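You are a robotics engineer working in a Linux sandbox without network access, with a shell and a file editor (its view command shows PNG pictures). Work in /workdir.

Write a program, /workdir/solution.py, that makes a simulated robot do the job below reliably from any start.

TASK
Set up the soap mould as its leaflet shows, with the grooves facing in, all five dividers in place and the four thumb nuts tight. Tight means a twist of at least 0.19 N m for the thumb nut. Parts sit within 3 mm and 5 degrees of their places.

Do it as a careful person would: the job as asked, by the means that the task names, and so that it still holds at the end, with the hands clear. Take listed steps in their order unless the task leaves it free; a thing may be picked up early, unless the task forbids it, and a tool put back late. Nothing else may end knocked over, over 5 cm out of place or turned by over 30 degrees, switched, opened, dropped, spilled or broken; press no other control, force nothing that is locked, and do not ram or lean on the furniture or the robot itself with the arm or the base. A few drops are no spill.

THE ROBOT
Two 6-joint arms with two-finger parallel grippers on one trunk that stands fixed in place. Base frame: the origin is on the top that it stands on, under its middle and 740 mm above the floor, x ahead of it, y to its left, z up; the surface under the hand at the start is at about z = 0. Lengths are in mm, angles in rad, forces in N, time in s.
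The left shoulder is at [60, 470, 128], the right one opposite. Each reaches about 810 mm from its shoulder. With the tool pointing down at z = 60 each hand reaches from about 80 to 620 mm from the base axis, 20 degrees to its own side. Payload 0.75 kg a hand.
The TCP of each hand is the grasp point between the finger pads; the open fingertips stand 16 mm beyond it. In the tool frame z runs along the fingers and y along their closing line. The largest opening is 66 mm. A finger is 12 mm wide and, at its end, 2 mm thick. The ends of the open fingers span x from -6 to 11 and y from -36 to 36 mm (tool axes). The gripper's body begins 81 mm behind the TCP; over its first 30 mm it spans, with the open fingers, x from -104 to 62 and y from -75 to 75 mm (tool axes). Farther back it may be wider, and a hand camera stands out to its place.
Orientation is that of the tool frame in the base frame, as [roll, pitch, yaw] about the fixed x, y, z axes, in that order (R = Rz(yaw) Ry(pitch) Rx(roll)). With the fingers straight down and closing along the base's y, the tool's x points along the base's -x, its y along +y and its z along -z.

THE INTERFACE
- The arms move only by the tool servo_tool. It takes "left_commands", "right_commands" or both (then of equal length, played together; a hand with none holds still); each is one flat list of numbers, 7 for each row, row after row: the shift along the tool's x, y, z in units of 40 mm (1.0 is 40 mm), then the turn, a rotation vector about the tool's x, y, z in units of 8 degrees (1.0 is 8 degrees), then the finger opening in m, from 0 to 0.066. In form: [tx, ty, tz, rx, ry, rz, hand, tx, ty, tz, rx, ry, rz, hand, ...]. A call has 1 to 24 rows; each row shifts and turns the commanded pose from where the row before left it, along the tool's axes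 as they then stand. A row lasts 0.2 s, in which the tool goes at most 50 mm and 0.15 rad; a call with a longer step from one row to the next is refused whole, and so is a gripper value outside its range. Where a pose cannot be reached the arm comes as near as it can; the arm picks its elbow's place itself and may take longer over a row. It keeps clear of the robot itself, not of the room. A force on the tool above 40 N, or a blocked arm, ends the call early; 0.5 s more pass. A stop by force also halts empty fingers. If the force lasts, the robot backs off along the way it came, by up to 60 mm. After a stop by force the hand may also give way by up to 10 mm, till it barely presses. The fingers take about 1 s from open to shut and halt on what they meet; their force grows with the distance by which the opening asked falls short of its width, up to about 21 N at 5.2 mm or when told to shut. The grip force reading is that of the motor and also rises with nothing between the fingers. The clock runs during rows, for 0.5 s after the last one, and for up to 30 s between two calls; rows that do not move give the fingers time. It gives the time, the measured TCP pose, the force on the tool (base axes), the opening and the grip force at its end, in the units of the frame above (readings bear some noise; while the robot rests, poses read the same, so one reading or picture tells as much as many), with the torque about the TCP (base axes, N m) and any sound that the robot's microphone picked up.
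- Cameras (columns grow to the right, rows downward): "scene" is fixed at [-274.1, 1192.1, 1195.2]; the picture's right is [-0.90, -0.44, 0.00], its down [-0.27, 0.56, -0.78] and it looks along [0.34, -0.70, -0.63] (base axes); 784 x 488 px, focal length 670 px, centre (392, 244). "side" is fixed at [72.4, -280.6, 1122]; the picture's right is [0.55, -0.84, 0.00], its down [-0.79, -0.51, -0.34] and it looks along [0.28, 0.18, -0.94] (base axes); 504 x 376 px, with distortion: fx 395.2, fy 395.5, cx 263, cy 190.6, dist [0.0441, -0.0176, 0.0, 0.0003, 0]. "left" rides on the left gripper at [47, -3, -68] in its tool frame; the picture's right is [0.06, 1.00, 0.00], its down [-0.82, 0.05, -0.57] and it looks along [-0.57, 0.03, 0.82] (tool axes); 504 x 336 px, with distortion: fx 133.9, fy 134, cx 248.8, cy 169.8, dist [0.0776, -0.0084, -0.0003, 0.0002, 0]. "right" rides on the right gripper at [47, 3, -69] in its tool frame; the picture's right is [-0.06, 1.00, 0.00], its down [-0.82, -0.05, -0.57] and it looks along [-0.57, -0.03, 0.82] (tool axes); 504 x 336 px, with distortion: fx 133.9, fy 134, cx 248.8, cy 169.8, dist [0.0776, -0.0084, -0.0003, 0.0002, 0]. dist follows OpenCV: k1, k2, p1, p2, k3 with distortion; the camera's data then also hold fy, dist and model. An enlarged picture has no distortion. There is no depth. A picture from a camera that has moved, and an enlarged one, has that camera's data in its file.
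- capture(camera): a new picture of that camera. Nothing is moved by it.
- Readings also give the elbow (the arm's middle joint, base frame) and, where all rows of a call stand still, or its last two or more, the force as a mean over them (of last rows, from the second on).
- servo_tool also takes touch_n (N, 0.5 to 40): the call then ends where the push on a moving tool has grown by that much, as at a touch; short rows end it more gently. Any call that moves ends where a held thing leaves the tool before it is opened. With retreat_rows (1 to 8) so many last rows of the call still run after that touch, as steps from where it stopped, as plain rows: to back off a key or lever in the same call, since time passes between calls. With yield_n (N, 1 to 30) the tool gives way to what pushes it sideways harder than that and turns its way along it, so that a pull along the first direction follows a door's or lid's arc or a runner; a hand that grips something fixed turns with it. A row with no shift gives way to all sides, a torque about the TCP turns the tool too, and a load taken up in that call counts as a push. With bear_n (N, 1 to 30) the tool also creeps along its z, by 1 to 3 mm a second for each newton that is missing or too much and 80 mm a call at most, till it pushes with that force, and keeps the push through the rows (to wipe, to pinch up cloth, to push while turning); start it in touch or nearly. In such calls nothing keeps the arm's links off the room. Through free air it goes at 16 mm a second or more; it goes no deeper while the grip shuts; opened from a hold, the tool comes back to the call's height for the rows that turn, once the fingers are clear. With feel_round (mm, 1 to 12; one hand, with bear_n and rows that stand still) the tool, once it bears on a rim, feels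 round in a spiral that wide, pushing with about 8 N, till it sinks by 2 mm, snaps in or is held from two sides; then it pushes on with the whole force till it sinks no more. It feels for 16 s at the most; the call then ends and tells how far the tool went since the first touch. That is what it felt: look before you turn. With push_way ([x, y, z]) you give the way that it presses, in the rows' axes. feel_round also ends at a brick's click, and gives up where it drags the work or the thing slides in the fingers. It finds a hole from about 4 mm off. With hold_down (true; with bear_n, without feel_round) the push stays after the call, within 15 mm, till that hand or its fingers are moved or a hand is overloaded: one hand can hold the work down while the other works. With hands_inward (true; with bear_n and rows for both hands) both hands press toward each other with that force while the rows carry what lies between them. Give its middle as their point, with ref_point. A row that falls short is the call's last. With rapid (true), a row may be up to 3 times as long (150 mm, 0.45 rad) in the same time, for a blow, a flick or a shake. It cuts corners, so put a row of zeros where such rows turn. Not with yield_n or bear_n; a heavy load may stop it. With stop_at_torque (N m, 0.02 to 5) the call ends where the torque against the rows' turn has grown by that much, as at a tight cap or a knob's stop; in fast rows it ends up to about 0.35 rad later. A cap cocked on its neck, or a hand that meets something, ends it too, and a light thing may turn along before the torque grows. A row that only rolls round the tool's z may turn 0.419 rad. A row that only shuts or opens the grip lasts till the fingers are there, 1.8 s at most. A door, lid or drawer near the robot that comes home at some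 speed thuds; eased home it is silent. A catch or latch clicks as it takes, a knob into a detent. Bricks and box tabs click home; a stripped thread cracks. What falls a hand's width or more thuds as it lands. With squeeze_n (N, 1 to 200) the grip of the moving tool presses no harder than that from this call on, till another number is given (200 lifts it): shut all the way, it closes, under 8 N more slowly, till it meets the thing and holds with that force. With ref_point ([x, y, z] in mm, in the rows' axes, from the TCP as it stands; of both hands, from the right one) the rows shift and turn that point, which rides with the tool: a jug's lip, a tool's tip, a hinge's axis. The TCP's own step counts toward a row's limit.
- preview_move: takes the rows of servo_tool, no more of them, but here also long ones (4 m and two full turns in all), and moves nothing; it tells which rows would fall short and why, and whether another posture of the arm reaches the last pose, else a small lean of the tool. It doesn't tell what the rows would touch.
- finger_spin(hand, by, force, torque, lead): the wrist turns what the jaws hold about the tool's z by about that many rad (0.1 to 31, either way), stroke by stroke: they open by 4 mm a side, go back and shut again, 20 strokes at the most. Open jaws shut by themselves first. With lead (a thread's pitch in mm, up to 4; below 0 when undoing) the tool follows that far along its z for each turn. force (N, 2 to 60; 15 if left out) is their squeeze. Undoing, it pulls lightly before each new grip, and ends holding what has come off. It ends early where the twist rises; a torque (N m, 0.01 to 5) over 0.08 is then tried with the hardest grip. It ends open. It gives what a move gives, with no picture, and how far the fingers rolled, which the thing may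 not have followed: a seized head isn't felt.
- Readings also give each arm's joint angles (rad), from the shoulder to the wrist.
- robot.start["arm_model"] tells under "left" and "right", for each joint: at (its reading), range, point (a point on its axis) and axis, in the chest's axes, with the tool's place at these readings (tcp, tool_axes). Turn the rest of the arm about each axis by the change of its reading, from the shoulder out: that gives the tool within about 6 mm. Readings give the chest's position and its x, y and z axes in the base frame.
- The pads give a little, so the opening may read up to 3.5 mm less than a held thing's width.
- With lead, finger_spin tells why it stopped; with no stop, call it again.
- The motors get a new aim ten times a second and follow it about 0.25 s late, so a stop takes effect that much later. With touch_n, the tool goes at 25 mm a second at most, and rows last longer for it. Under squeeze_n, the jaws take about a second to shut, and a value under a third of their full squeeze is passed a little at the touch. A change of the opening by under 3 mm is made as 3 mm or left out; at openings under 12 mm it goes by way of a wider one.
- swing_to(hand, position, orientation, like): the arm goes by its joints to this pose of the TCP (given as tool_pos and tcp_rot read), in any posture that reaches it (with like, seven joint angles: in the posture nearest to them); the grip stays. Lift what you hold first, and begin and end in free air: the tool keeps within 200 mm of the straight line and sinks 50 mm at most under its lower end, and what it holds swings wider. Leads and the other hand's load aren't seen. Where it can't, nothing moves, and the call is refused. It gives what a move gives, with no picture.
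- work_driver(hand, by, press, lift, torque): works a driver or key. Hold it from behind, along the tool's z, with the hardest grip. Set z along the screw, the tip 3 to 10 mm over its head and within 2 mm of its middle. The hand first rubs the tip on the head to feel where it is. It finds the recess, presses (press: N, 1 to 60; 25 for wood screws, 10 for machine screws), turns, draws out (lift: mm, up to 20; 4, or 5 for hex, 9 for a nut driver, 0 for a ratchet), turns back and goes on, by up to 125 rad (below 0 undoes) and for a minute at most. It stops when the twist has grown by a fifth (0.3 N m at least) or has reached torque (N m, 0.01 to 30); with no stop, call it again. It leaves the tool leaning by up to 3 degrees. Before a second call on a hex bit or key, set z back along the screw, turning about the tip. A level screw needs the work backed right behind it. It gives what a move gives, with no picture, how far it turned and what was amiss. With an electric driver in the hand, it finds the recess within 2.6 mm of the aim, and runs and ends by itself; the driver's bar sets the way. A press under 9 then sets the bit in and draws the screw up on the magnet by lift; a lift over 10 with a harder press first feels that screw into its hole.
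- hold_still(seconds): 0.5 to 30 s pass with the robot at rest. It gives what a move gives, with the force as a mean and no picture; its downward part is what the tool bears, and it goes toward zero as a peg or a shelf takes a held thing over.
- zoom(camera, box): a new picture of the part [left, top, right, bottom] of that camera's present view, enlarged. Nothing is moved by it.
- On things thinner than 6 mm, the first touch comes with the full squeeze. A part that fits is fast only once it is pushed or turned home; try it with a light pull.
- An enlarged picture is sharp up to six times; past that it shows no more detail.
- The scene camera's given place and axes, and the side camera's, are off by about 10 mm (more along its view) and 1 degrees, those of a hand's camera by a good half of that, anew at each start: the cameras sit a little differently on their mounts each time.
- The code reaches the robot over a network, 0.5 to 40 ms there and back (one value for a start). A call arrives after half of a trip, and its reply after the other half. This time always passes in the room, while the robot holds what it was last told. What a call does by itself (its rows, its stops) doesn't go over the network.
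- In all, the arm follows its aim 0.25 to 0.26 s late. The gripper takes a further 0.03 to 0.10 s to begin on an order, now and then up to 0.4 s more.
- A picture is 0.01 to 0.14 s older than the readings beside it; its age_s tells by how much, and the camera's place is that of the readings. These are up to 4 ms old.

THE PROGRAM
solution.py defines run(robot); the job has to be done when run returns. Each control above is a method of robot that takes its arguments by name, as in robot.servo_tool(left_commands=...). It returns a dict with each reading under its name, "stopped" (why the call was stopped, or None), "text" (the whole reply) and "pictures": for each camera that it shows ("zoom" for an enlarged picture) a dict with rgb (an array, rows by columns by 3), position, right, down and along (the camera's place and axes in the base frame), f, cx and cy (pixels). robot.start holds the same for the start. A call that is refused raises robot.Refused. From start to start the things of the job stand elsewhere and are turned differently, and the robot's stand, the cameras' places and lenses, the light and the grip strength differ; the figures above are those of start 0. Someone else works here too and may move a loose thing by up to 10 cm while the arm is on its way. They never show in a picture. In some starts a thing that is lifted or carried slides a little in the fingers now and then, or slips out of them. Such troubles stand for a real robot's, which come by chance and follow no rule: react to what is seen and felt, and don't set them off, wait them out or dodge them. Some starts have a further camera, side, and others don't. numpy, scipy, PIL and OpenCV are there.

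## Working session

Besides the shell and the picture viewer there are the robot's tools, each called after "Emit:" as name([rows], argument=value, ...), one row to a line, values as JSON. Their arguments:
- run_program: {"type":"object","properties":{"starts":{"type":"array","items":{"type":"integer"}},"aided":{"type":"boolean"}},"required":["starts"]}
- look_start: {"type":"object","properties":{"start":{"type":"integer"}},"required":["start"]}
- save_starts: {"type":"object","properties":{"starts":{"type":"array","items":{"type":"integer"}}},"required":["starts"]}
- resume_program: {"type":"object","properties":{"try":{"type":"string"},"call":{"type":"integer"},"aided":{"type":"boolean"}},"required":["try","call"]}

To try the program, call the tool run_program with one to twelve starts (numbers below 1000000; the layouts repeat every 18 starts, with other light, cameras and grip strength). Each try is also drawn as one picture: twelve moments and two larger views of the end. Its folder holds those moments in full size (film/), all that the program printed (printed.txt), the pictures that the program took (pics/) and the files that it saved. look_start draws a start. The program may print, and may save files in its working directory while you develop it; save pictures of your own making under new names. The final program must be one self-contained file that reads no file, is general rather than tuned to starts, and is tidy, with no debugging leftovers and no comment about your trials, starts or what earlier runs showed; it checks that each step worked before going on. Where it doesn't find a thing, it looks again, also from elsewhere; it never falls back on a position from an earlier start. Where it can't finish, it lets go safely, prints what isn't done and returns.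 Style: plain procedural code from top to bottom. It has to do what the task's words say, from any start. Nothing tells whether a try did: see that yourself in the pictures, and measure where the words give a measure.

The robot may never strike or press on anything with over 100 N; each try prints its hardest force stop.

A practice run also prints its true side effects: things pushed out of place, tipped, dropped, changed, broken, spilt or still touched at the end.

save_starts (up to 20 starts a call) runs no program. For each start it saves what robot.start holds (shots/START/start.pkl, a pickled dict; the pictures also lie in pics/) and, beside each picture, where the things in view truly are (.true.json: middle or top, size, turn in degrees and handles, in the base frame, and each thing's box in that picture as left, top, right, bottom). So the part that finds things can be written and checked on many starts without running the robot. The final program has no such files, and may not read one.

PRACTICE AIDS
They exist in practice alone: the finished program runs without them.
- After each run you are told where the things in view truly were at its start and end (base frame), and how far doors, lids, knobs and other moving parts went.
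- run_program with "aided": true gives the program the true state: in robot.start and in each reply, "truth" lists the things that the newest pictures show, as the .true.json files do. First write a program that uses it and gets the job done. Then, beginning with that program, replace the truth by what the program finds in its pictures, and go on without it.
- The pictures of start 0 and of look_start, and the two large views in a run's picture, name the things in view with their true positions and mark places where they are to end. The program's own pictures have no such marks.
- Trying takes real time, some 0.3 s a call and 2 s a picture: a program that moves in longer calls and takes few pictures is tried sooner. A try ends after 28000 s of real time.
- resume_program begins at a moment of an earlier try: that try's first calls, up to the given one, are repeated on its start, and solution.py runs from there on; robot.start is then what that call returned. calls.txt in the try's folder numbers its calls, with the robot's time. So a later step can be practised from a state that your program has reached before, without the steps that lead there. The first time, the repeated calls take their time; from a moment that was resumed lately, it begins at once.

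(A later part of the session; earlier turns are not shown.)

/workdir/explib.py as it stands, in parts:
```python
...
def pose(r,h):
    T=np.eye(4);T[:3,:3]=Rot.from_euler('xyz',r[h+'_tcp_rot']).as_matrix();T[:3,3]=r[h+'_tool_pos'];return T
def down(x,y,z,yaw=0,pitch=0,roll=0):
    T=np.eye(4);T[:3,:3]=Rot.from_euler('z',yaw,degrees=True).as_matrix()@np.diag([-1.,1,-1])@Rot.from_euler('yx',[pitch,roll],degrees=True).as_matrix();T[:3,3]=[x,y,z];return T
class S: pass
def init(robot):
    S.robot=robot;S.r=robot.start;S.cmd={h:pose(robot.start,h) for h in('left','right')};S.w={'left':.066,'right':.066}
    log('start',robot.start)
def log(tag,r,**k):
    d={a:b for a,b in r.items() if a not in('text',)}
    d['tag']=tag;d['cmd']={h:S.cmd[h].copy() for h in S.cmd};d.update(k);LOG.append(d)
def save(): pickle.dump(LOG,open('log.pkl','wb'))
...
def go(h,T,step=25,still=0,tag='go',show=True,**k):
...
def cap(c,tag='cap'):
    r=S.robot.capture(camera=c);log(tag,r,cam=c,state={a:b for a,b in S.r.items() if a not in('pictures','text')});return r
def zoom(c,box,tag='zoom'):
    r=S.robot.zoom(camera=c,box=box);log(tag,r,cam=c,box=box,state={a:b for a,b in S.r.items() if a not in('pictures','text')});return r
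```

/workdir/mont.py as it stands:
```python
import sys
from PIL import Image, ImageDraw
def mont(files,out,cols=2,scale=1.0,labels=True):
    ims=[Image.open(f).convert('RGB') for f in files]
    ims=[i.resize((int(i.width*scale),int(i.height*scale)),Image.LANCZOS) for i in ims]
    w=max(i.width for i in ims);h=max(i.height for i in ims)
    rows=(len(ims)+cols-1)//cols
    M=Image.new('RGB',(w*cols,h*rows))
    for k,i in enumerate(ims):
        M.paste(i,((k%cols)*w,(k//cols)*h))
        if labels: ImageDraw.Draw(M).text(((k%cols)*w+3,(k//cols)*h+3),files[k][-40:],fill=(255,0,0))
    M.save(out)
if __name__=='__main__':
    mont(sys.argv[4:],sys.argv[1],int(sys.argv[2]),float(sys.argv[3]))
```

```bash
cd /workdir; cat > kin.py <<'E'
import numpy as np
from scipy.spatial.transform import Rotation as Rot
np.set_printoptions(precision=2,suppress=True,linewidth=170)
J=[0,1,3,4,5,6]
def rotm(a,t):
    K=np.array([[0,-a[2],a[1]],[a[2],0,-a[0]],[-a[1],a[0],0]]);return np.eye(3)+np.sin(t)*K+(1-np.cos(t))*K@K
class Arm:
    def __init__(s,start,h):
        m=start['arm_model'][h];s.at=np.array(m['at'])[J];s.p=np.array(m['point'])[J]+start['chest position'];a=np.array(m['axis'])[J];s.a=a/np.linalg.norm(a,axis=1)[:,None]
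        s.T=np.eye(4);s.T[:3,:3]=Rot.from_matrix(np.array(m['tool_axes']).T).as_matrix();s.T[:3,3]=np.array(m['tcp'])+start['chest position']
    def fk(s,q,jac=False):
        M=np.eye(4);A=[];P=[]
        for i in range(6):
            A.append(M[:3,:3]@s.a[i]);P.append(M[:3,:3]@s.p[i]+M[:3,3])
            R=rotm(s.a[i],q[i]-s.at[i]);E=np.eye(4);E[:3,:3]=R;E[:3,3]=s.p[i]-R@s.p[i];M=M@E
        T=M@s.T
        if jac:
            A=np.array(A);P=np.array(P);return T,np.vstack([np.cross(A,T[:3,3]-P).T,A.T]),P,A
        return T
    def ik(s,T,q):
        q=np.array(q,float)
        for _ in range(50):
            C,Jm,_,_=s.fk(q,True);e=np.r_[T[:3,3]-C[:3,3],Rot.from_matrix(T[:3,:3]@C[:3,:3].T).as_rotvec()]
            d=np.linalg.solve(Jm,e);q+=d*min(1,0.3/max(1e-9,abs(d).max()))
            if abs(d).max()<1e-7:break
        return q
E
python3 - <<'E'
import pickle
from kin import *
from explib import pose
L=pickle.load(open('runs/003_start1/log.pkl','rb'))
A=Arm(L[0],'right')
T,Jm,P,Ax=A.fk(np.zeros(6),True);print(T,P,Ax)
for d in L[2:-6]:
    if 'right_tool_pos' not in d: continue
    q=np.array(d['right_joint angles'])[J];qc=A.ik(d['cmd']['right'],q)
    T,Jm,_,_=A.fk(q,True);Jm[:3]/=1000
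    tau=Jm.T@np.r_[d['right_wrist_force'],d['right_moment']]
    print(d['tag'],(qc*1000).round(0),((q-qc)*1000).round(0),(T-pose(d,'right'))[:3,3].round(1),tau.round(2))
E
```

```text
[[   1.     -0.     -0.    119.37]
 [   0.      1.     -0.   -470.  ]
 [   0.      0.      1.    927.85]
 [   0.      0.      0.      1.  ]] [[  60.   -470.     80.1 ]
 [  60.   -470.    128.1 ]
 [ 119.56 -470.01  428.13]
 [ 119.5  -470.    628.12]
 [ 119.52 -470.    728.1 ]
 [ 119.51 -469.95  832.83]] [[ 0.  0.  1.]
 [ 0.  1.  0.]
 [ 0.  1. -0.]
 [ 0. -0.  1.]
 [ 0.  1. -0.]
 [-0. -0.  1.]]
go [1033.  801.  516.    1. 1825. 1033.] [  7.  12. -29.   1.  23.   5.] [-0.2  0.2  0.8] [0.55 2.14 3.78 0.23 3.69 0.08]
go [1033.  801.  516.    1. 1825. 1033.] [  7.  18. -36.   1.  25.   5.] [-0.2  0.3 -0.5] [-0.33  2.13  3.83 -0.06  3.77  0.1 ]
go [1033.  801.  516.    1. 1825. 1033.] [  5.  18. -36.   1.  27.   5.] [ 0.4 -0.6 -0.5] [0.46 1.93 3.62 0.22 3.63 0.08]
ax0 [1032.  806.  506.    1. 1830. 1031.] [  5.  13. -31.   1.  24.   6.] [ 0.3 -0.   0.1] [0.49 2.38 3.9  0.22 3.72 0.1 ]
ax0 [1030.  811.  496.    1. 1835. 1030.] [  7.  23. -47.   1.  31.   7.] [-0.1  0.   0.1] [0.12 2.36 3.65 0.05 3.47 0.12]
ax0 [1029.  817.  485.    1. 1840. 1028.] [  4.  17. -38.   1.  29.   5.] [-0.1 -0.3  0.4] [0.3  1.79 3.41 0.15 3.58 0.14]
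ax0 [1027.  823.  474.    1. 1845. 1027.] [  6.  30. -64.   1.  40.   6.] [-0.4  0.1  0.1] [0.55 1.96 3.32 0.24 3.46 0.1 ]
ax0 [1026.  829.  463.    1. 1851. 1025.] [  4.  24. -55.   1.  34.   6.] [0.2 0.1 0.8] [0.2  0.83 2.14 0.1  2.61 0.09]
ax0 [1024.  835.  451.    1. 1856. 1024.] [  6.  25. -53.   1.  34.   7.] [ 0.1 -0.   0.2] [0.49 1.04 2.59 0.21 3.12 0.11]
ax0 [1026.  829.  463.    1. 1851. 1025.] [  4.  31. -65.   1.  39.   5.] [ 0.  -0.   0.1] [0.17 1.79 3.05 0.1  3.23 0.1 ]
ax0 [1027.  823.  474.    1. 1845. 1027.] [  3.  37. -76.   1.  42.   3.] [-0.   0.1  0.3] [-0.02 -1.47 -1.74  0.05 -1.48  0.04]
ax0 [1029.  817.  485.    1. 1840. 1028.] [  1.  43. -47.  -1.  24.   2.] [ 0.1  0.1 -0.2] [ 0.04 -1.77 -3.76  0.06 -4.15  0.01]
ax0 [1030.  811.  496.    1. 1835. 1030.] [ -0.  41. -39.  -1.  19.   0.] [-0.2  0.1 -0.5] [ 0.2  -0.86 -3.21  0.11 -3.98  0.01]
ax0 [1032.  806.  506.    1. 1830. 1031.] [ -2.  34. -30.  -1.  15.  -0.] [0.2 0.1 0. ] [ 0.08 -1.46 -3.85  0.06 -4.33 -0.11]
ax0 [1033.  801.  516.    1. 1825. 1033.] [ -3.  35. -34.  -1.  18.  -2.] [0.2 0.1 0.1] [-0.11 -1.79 -4.11  0.05 -4.42 -0.13]
ax0 [1035.  795.  526.    1. 1821. 1034.] [ -5.  41. -43.  -1.  22.  -3.] [ 0.3  0.1 -0.3] [ 0.28 -1.39 -3.96  0.16 -4.51 -0.11]
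ax0 [1037.  791.  535.    1. 1817. 1036.] [ -4.  33. -27.  -1.  14.  -5.] [-0.3 -0.  -0.4] [ 0.06 -1.36 -3.93  0.08 -4.39 -0.13]
ax0 [1038.  786.  544.    1. 1812. 1038.] [ -5.  33. -27.  -1.  14.  -7.] [-0.1  0.2 -0.4] [-0.21 -1.98 -4.45 -0.04 -4.58 -0.15]
ax0 [1040.  781.  553.    1. 1808. 1039.] [ -5.  36. -35.  -1.  18.  -6.] [-0.1  0.1  0.3] [-0.21 -1.66 -4.1  -0.01 -4.34 -0.13]
ax0 [1038.  786.  544.    1. 1812. 1038.] [ -3.  31. -26.  -1.  14.  -5.] [ 0.  -0.   0.2] [ 0.01 -1.01 -3.44  0.04 -3.9  -0.16]
ax0 [1037.  791.  535.    1. 1817. 1036.] [ -2.  26. -17.  -3.  10.  -3.] [ 0.5 -0.1  0.1] [ 0.05  1.61  0.72  0.07 -0.22 -0.08]
ax0 [1035.  795.  526.    1. 1821. 1034.] [ -0.  22. -16.  -3.  13.  -1.] [ 0.3 -0.5 -0.4] [-0.18  2.34  2.55 -0.05  1.74 -0.03]
ax0 [1033.  801.  516.    1. 1825. 1033.] [  2.  16. -13.  -3.  11.   0.] [ 0.2 -0.2 -0.2] [0.09 2.81 2.99 0.1  2.01 0.01]
ax1 [1034.  809.  499.    1. 1833. 1034.] [ 1.  8. -9. -3.  8. -1.] [ 0.3 -0.1  0.2] [0.25 2.29 3.39 0.06 3.01 0.03]
ax1 [1035.  819.  482.    1. 1842. 1035.] [-0.  1. -7. -3.  6. -2.] [ 0.3 -0.1  0.3] [0.09 2.58 3.97 0.   3.68 0.03]
ax1 [1036.  829.  463.    1. 1851. 1036.] [ -1.   7. -23.  -3.  15.  -3.] [ 0.4 -0.2  0.9] [ 0.09  1.99  3.53 -0.01  3.63 -0.05]
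ax1 [1037.  839.  442.    1. 1860. 1037.] [ -2.  13. -30.  -3.  18.  -4.] [0.5 0.1 0.4] [-0.07  1.59  3.28 -0.06  3.7  -0.02]
ax1 [1038.  851.  420.    1. 1871. 1038.] [ -3.   8. -19.  -3.  12.  -5.] [ 0.4 -0.2  0.3] [-0.13  1.74  3.09 -0.08  3.33 -0.07]
ax1 [1039.  864.  396.    1. 1883. 1038.] [ -4.  19. -42.  -3.  25.  -5.] [ 0.5 -0.2 -0.2] [-0.35  1.34  2.48 -0.14  2.88 -0.08]
ax1 [1038.  851.  420.    1. 1871. 1038.] [ -3.  32. -57.  -1.  28.  -5.] [ 0.2 -0.  -0.2] [-0.29 -1.19 -1.58 -0.1  -1.53 -0.07]
ax1 [1037.  839.  442.    1. 1860. 1037.] [ -2.  39. -39.  -1.  18.  -4.] [0.2 0.1 0.6] [-0.49 -1.01 -3.32 -0.21 -4.26 -0.03]
ax1 [1036.  829.  463.    1. 1851. 1036.] [ -1.  44. -51.  -1.  23.  -3.] [0.3 0.  0. ] [ 0.44 -1.39 -3.56  0.13 -4.27  0.05]
ax1 [1035.  819.  482.    1. 1842. 1035.] [ -0.  36. -35.  -1.  17.  -2.] [-0.1 -0.1 -0.1] [-0.23 -1.21 -3.6  -0.13 -4.3   0.01]
ax1 [1034.  809.  499.    1. 1833. 1034.] [  1.  32. -28.  -1.  14.  -1.] [-0.1 -0.3  0.2] [ 0.14 -1.74 -4.17  0.04 -4.61  0.01]
ax1 [1033.  801.  516.    1. 1825. 1033.] [  2.  40. -43.  -1.  22.   0.] [-0.1 -0.4 -0.3] [-0.1  -1.47 -3.81 -0.08 -4.28  0.05]
ax1 [1033.  792.  532.    1. 1818. 1032.] [  2.  34. -29.  -1.  15.   1.] [ 0.1 -0.2 -0.1] [-0.1  -1.24 -4.09 -0.04 -4.69  0.08]
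ax1 [1032.  784.  547.    1. 1811. 1031.] [  3.  38. -37.  -1.  18.   2.] [ 0.2  0.1 -0.2] [-0.07 -1.95 -4.43 -0.02 -4.61  0.06]
ax1 [1031.  776.  562.    1. 1804. 1030.] [  4.  30. -24.  -1.  11.   3.] [-0.  -0.1  0. ] [ 0.09 -1.51 -4.19  0.03 -4.49  0.14]
ax1 [1030.  769.  576.    1. 1798. 1029.] [  5.  27. -19.  -1.   8.   4.] [ 0.1 -0.   0.3] [ 0.22 -1.97 -4.55  0.04 -4.54  0.12]
ax1 [1031.  776.  562.    1. 1804. 1030.] [ 4. 20. -3. -1.  4.  3.] [ 0.1  0.1 -0.2] [0.58 1.91 1.07 0.21 0.   0.12]
ax1 [1032.  784.  547.    1. 1811. 1031.] [  3.  12. -16.  -1.  11.   2.] [-0.1 -0.  -0.5] [-0.3   1.98  3.44 -0.1   3.17  0.07]
ax1 [1033.  792.  532.    1. 1818. 1032.] [ 2.  4. -5. -1.  6.  1.] [-0.1 -0.1 -0.1] [-0.19  2.39  3.7  -0.08  3.23  0.06]
ax1 [1033.  801.  516.    1. 1825. 1033.] [  2.   7. -20.  -1.  15.   0.] [-0.  -0.1  0.3] [-0.27  2.31  3.95 -0.12  3.75  0.02]
ax2 [1033.  803.  508.    1. 1831. 1033.] [  2.   7. -14.  -1.   9.   0.] [ 0.1  0.2 -0.2] [0.4  0.14 0.53 0.09 0.65 0.02]
ax2 [1033.  806.  499.    1. 1837. 1033.] [ 2.  4. -5. -1.  6.  0.] [ 0.1  0.2 -0.3] [0.28 2.73 3.96 0.1  3.46 0.02]
ax2 [1033.  809.  490.    1. 1843. 1033.] [  2.   4. -12.  -1.   9.   0.] [-0.1  0.1 -0.1] [-0.24  2.38  3.98 -0.1   3.83  0.07]
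ax2 [1033.  812.  480.    1. 1850. 1033.] [ 2.  1. -9. -1.  9.  0.] [-0.1  0.1  0.7] [0.14 1.63 3.48 0.07 3.7  0.06]
ax2 [1033.  815.  471.    1. 1856. 1033.] [  2.   4. -12.  -1.  10.   0.] [-0.1  0.1  0.1] [0.51 2.09 3.69 0.13 3.71 0.03]
ax2 [1033.  819.  461.    1. 1863. 1033.] [  2.   5. -14.  -1.  10.   0.] [-0.2  0.1  0.3] [0.15 0.85 1.29 0.06 1.25 0.05]
ax2 [1033.  815.  471.    1. 1856. 1033.] [  2.  11. -26.  -1.  17.   0.] [-0.3  0.1  0.2] [0.24 1.97 3.6  0.06 3.74 0.06]
ax2 [1033.  812.  480.    1. 1850. 1033.] [  2.  14. -23.  -1.  11.   0.] [-0.1  0.1  0.3] [-0.11 -2.16 -2.5  -0.07 -1.94  0.03]
ax2 [1033.  809.  490.    1. 1843. 1033.] [  2.  17. -27.  -1.  12.   0.] [-0.1  0.3  0.1] [-0.07 -1.77 -2.51 -0.02 -2.22  0.02]
ax2 [1033.  806.  499.    1. 1837. 1033.] [  2.  20. -36.  -1.  18.   0.] [-0.2  0.2  0.2] [ 0.18 -1.14 -1.9   0.05 -1.82  0.01]
ax2 [1033.  803.  508.    1. 1831. 1033.] [  2.  23. -35.  -1.  16.   0.] [-0.1  0.3 -0. ] [ 0.35 -1.83 -2.67  0.11 -2.41  0.02]
ax2 [1033.  801.  516.    1. 1825. 1033.] [  2.  25. -36.  -1.  16.   0.] [-0.3  0.4 -0. ] [ 0.21 -1.97 -2.92  0.07 -2.62  0.02]
ax2 [1033.  798.  524.    1. 1820. 1033.] [  2.  28. -27.  -1.  13.   0.] [-0.1  0.  -0.1] [-0.21 -1.79 -3.68 -0.1  -3.76  0.07]
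ax2 [1033.  796.  532.    1. 1814. 1033.] [  2.  30. -24.  -1.  12.   0.] [-0.3  0.  -0.4] [-0.52 -2.52 -4.52 -0.19 -4.34  0.08]
ax2 [1033.  793.  540.    1. 1809. 1033.] [  2.  33. -29.  -1.  13.   0.] [-0.3  0.2 -0.4] [-0.4  -1.89 -4.16 -0.18 -4.28  0.05]
ax2 [1033.  791.  548.    1. 1803. 1033.] [  2.  33. -35.  -1.  17.   0.] [-0.4  0.   0.1] [ 0.26 -1.36 -3.73  0.09 -4.08  0.01]
ax2 [1033.  793.  540.    1. 1809. 1033.] [  2.  31. -27.  -1.  11.   0.] [-0.4  0.   0. ] [ 0.13 -1.85 -3.87  0.04 -3.91  0.04]
ax2 [1033.  796.  532.    1. 1814. 1033.] [  2.  28. -19.  -1.  12.   0.] [-0.3  0.  -0.2] [0.05 2.02 1.46 0.03 0.51 0.05]
ax2 [1033.  798.  524.    1. 1820. 1033.] [  2.  26. -20.  -1.  13.   0.] [-0.4  0.1 -0.1] [-0.29  2.05  2.07 -0.11  1.31  0.03]
ax2 [1033.  801.  516.    1. 1825. 1033.] [  2.  23. -19.  -1.  13.   0.] [-0.3  0.2  0.3] [-0.05  2.69  2.4  -0.07  1.31  0.03]
go [1065.  693.  916.    1. 1534. 1065.] [ -4.  24. -14.  -1.   7.  -6.] [ 0.6 -0.  -0.1] [-0.23 -0.74 -4.37 -0.11 -3.93 -0.14]
```

```bash
cd /workdir; python3 mont.py v/a.png 2 1.5 runs/003_start1/pics/0{06_right,76_right,79_right,80_zoom,82_right,83_zoom}.png
```

```text
(no output)
```

View /workdir/v/a.png

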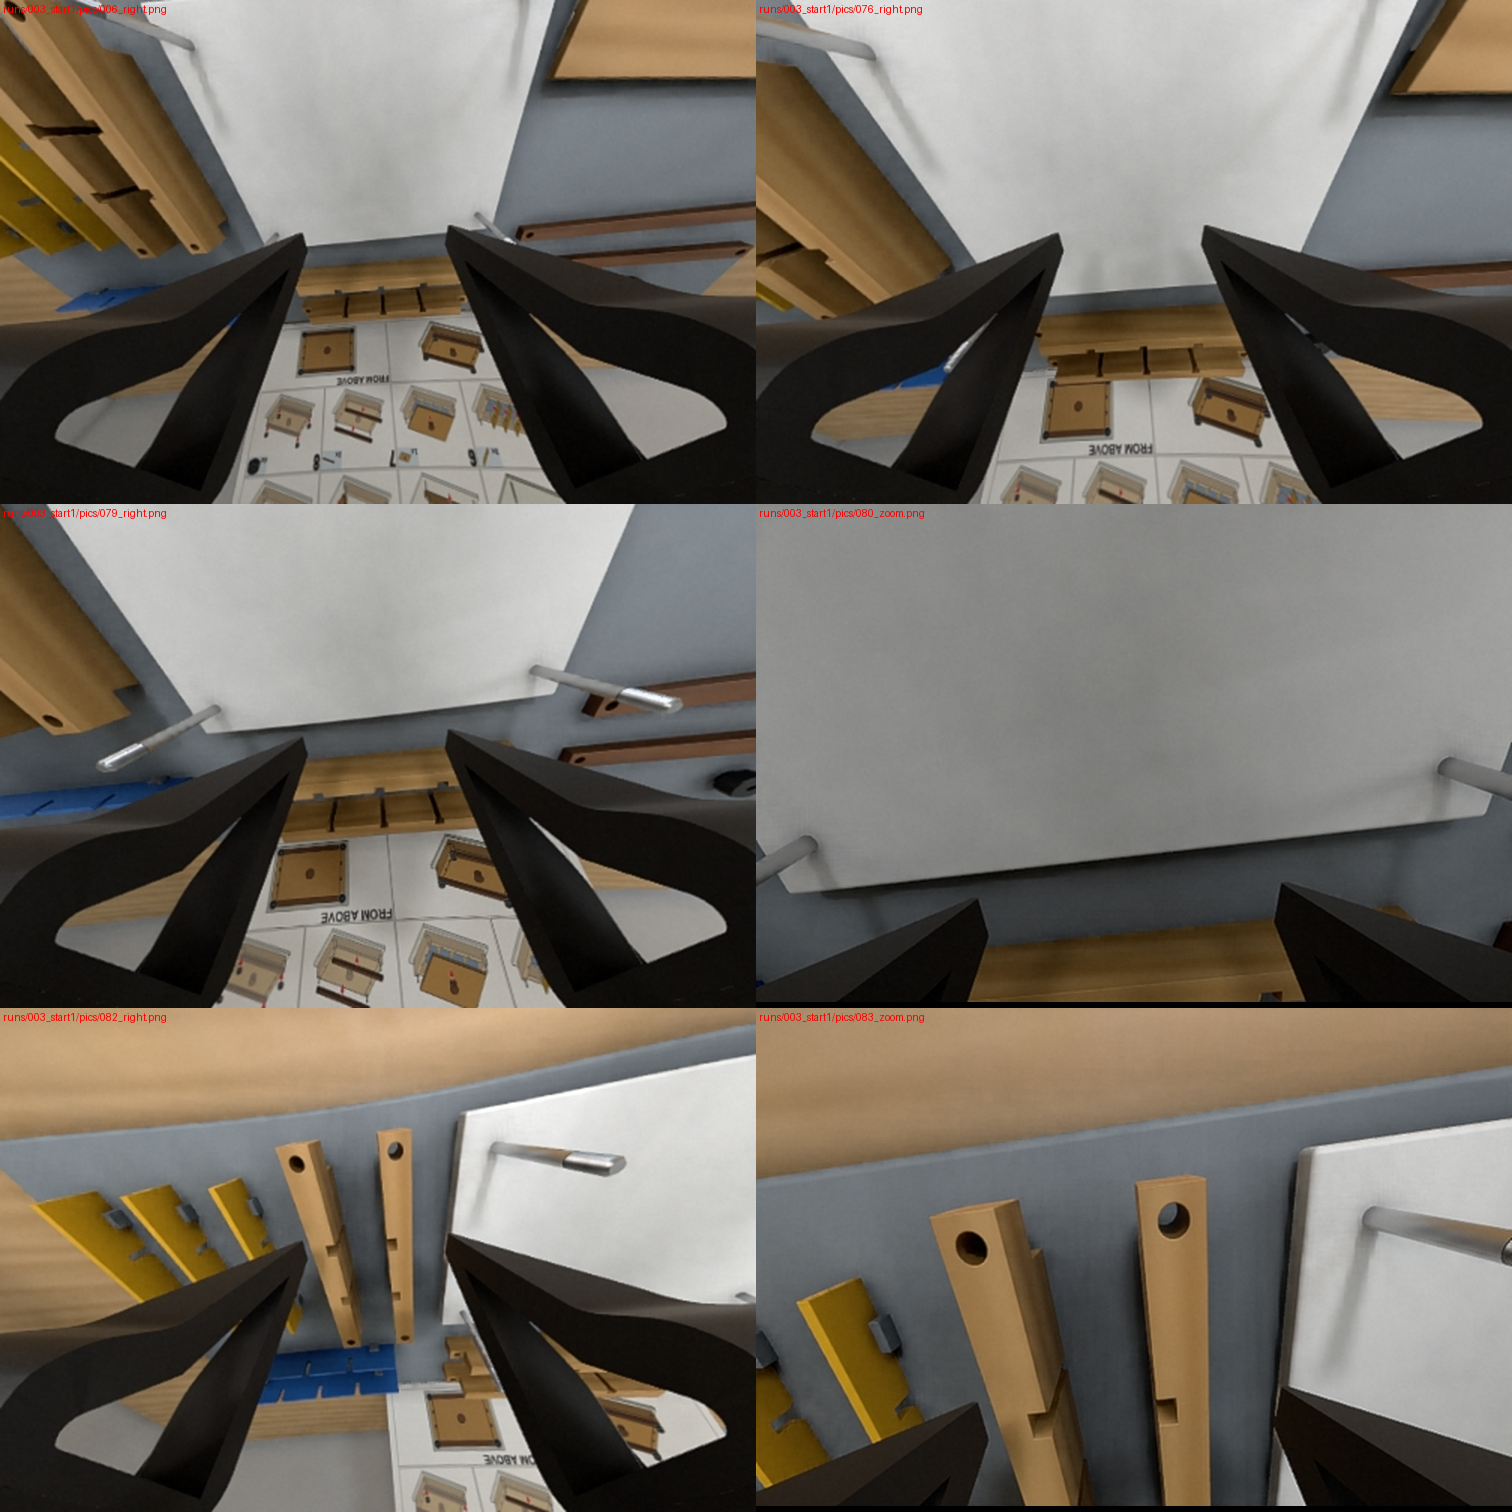

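```bash
cd /workdir; cat >> explib.py <<'E'
def cam_of(h):
    P=pose(S.r,h);s=1 if h=='left' else -1
    C=np.eye(4);C[:3,:3]=np.array([[.06*s,1,0],[-.82,.05*s,-.57],[-.57,.03*s,.82]]).T;C[:3,3]=[47,-3*s,-68];return P@C
def zoom_at(c,p,k,tag='zoom'):
    pic=S.robot.start['pictures'][c];H,W=pic['rgb'].shape[:2]
    if c in('left','right'): C=cam_of(c);R=C[:3,:3];t=C[:3,3]
    else: R=np.array([pic['right'],pic['down'],pic['along']]).T;t=np.array(pic['position'])
    v=R.T@(np.array(p)-t);x=v[:2]/v[2];r2=x@x;d=pic.get('dist',[0,0]);x=x*(1+d[0]*r2+d[1]*r2*r2)
    u=pic['cx']+pic['f']*x[0];w=pic['cy']+pic['f']*x[1]
    u=np.clip(u,W/k/2,W-W/k/2);w=np.clip(w,H/k/2,H-H/k/2)
    return zoom(c,[float(u-W/k/2),float(w-H/k/2),float(u+W/k/2),float(w+H/k/2)],tag)
E
cat > e2.py <<'E'
import time
def run(robot):
    init(robot)
    t=time.time()
    r=robot.preview_move(left_commands=[1,0,0,0,0,0,.066]);print(r)
    r=robot.preview_move(left_commands=[-12,0,0,0,0,0,.066]);print(r)
    go('left',down(250,520,300));go('right',down(250,-520,300))
    cap('scene');cap('side')
    for p in [(303,-5,30)]: zoom_at('scene',p,2.2);zoom_at('side',p,3)
    for p in [(228,109,50),(378,109,50),(378,-119,50),(228,-119,50),(250,-208,40),(355,-208,40),(490,80,30),(490,-90,30),(490,-240,30),(490,-370,30),(270,-347,30),(350,-347,30),(450,190,20),(550,345,15),(218,261,30)]:
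        zoom_at('scene',p,6)
    print(time.time()-t)
    go('right',down(330,-190,150,yaw=0));cap('right')
    zoom_at('right',(378,-119,75),4)
    zoom_at('right',(378,-183,55),4)
    go('right',down(300,-290,100,yaw=90));cap('right')
    zoom_at('right',(303,-233,40),2)
    go('right',down(300,-120,125,yaw=-90));cap('right')
    zoom_at('right',(303,-233,40),3)
    zoom_at('right',(303,-295,30),3)
    go('right',down(400,-305,90,yaw=0));cap('right')
    zoom_at('right',(460,-305,30),3)
    go('right',down(400,-140,150,yaw=0))
    zoom_at('right',(490,-110,30),4)
    go('right',down(250,-450,300))
    go('left',down(500,368,60));cap('left')
    zoom_at('left',(575,368,11),5)
    zoom_at('left',(520,323,18),5)
    zoom_at('left',(475,404,18),5)
    go('left',down(440,330,150,yaw=-170));go('left',down(400,280,50,yaw=-170));cap('left')
    zoom_at('left',(300,260,18),3)
    print(time.time()-t)
    save()
E
cat explib.py e2.py > solution.py
```

```text
(no output)
```

Emit:
run_program(starts=[1])

```text
start 1: the program ran to its end; ended at 43 s after 51 calls; force stops 0; side effects: none; picture: runs/004_start1/film.png
truly, at the start (base frame, mm): long mould wall middle [460.0, -5.0, 30.0], turned -90.0 degrees; short mould wall middle [303.0, -183.0, 35.0], turned -180.0 degrees; long divider middle [460.0, -305.0, 26.0], turned -90.0 degrees; clamp bar middle [425.0, 290.0, 16.0], turned -90.0 degrees; long mould wall middle [518.0, -5.0, 30.0], turned 90.0 degrees; short mould wall middle [303.0, -233.0, 35.0], turned 0.0 degrees; long divider middle [518.0, -305.0, 26.0], turned -90.0 degrees; clamp bar middle [475.0, 290.0, 16.0], turned -90.0 degrees; short divider middle [310.0, -295.0, 26.0], turned 0.0 degrees; short divider middle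 [310.0, -347.0, 26.0], turned 0.0 degrees; short divider middle [310.0, -399.0, 26.0], turned 0.0 degrees; mould lid middle [218.0, 261.0, 32.0], turned 81.0 degrees; thumb nut middle [379.0, 396.0, 18.0], turned -141.0 degrees; thumb nut middle [575.0, 368.0, 11.0], turned -16.0 degrees; thumb nut middle [520.0, 323.0, 18.0], turned 71.0 degrees; thumb nut middle [518.0, 188.0, 18.0], turned -109.0 degrees
truly, at the end (base frame, mm): long mould wall middle [460.0, -5.0, 30.0], turned -90.0 degrees; short mould wall middle [303.0, -183.0, 35.0], turned -180.0 degrees; long divider middle [460.0, -305.0, 26.0], turned -90.0 degrees; clamp bar middle [425.0, 290.0, 16.0], turned -90.0 degrees; long mould wall middle [518.0, -5.0, 30.0], turned 90.0 degrees; short mould wall middle [303.0, -233.0, 35.0], turned 0.0 degrees; long divider middle [518.0, -305.0, 26.0], turned -90.0 degrees; clamp bar middle [475.0, 290.0, 16.0], turned -90.0 degrees; short divider middle [310.0, -295.0, 26.0], turned 0.0 degrees; short divider middle [310.0, -347.0, 26.0], turned 0.0 degrees; short divider middle [310.0, -399.0, 26.0], turned 0.0 degrees; mould lid middle [218.0, 261.0, 32.0], turned 81.0 degrees; thumb nut middle [379.0, 396.0, 18.0], turned -141.0 degrees; thumb nut middle [575.0, 368.0, 11.0], turned -16.0 degrees; thumb nut middle [520.0, 323.0, 18.0], turned 71.0 degrees; thumb nut middle [518.0, 188.0, 18.0], turned -109.0 degrees
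{'stopped': None, 'text': 'every row is in reach', 'every row is in reach': '', 'pictures': {}}
{'stopped': None, 'text': 'left hand would fall short: row 1 (row 1: the arm is stretched; short by 303.0 mm and 0.0 rad; no clear posture reaches the last pose from here)', 'left hand would fall short': 'row 1 (row 1: the arm is stretched; short by 303.0 mm and 0.0 rad; no clear posture reaches the last pose from here)', 'pictures': {}}
go left t 3.5 cmd [250. 520. 300.] err [-2.9 -0.3 -4.6] [-0.84  0.23  0.38] F [-3.6, -1.4, -7.4] w 66.0
go right t 7.6 cmd [ 250. -520.  300.] err [-2.9 -0.2 -5.6] [ 1.07  0.28 -0.32] F [-3.9, 1.6, -6.4] w 66.0
12.586850881576538
go right t 12.1 cmd [ 330. -190.  150.] err [-2.  -3.4  0.3] [0.32 0.29 0.09] F [-4.7, -7.5, -2.6] w 66.0
go right t 15.6 cmd [ 300. -290.  100.] err [-1.3  3.1 -0.9] [ 0.17  0.32 -0.13] F [5.9, 5.6, -0.1] w 66.0
go right t 22.2 cmd [ 300. -120.  125.] err [-0.5 -3.4 -0.7] [ 0.11 -0.03 -0.1 ] F [-4.8, -8.0, -2.4] w 66.0
go right t 25.7 cmd [ 400. -305.   90.] err [-1.3  3.3 -1.4] [ 0.61  0.17 -0.49] F [4.3, 3.4, 2.1] w 66.0
go right t 27.9 cmd [ 400. -140.  150.] err [-2.1 -2.5 -0.8] [ 0.32  0.29 -0.09] F [-8.5, -7.3, -3.5] w 66.0
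go right t 31.7 cmd [ 250. -450.  300.] err [-2.3 -1.1 -7.3] [ 0.9   0.68 -0.5 ] F [-0.5, 1.7, -5.2] w 66.0
go left t 35.5 cmd [500. 368.  60.] err [-5.   1.5 -0.5] [-0.38  0.63  0.21] F [-10.5, 3.1, 0.2] w 66.0
go left t 41.8 cmd [440. 330. 150.] err [ 1.6  1.9 -5.9] [-0.2   0.9   0.71] F [8.4, -2.1, -0.4] w 66.0
go left t 43.3 cmd [400. 280.  50.] err [3.4 0.2 5.5] [-0.68 -0.29 -0.09] F [2.1, 0.6, 4.0] w 66.0
39.890761375427246
```

```bash
cd /workdir; ls runs/004_start1/pics/*.png | xargs -n1 basename | tr '\n' ' '; python3 mont.py v/a.png 2 1 runs/004_start1/pics/0{07,09,13,14,15,17,18,19}_*.png;  python3 mont.py v/b.png 3 1.2 $(ls runs/004_start1/pics/*zoom.png | tail -11)
```

```text
000_left.png 000_right.png 000_scene.png 000_side.png 006_scene.png 007_side.png 008_zoom.png 009_zoom.png 010_zoom.png 011_zoom.png 012_zoom.png 013_zoom.png 014_zoom.png 015_zoom.png 016_zoom.png 017_zoom.png 018_zoom.png 019_zoom.png 020_zoom.png 021_zoom.png 022_zoom.png 023_zoom.png 024_zoom.png 026_right.png 027_zoom.png 028_zoom.png 031_right.png 032_zoom.png 036_right.png 037_zoom.png 038_zoom.png 040_right.png 041_zoom.png 044_zoom.png 048_left.png 049_zoom.png 050_zoom.png 051_zoom.png 056_left.png 057_zoom.png 
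```

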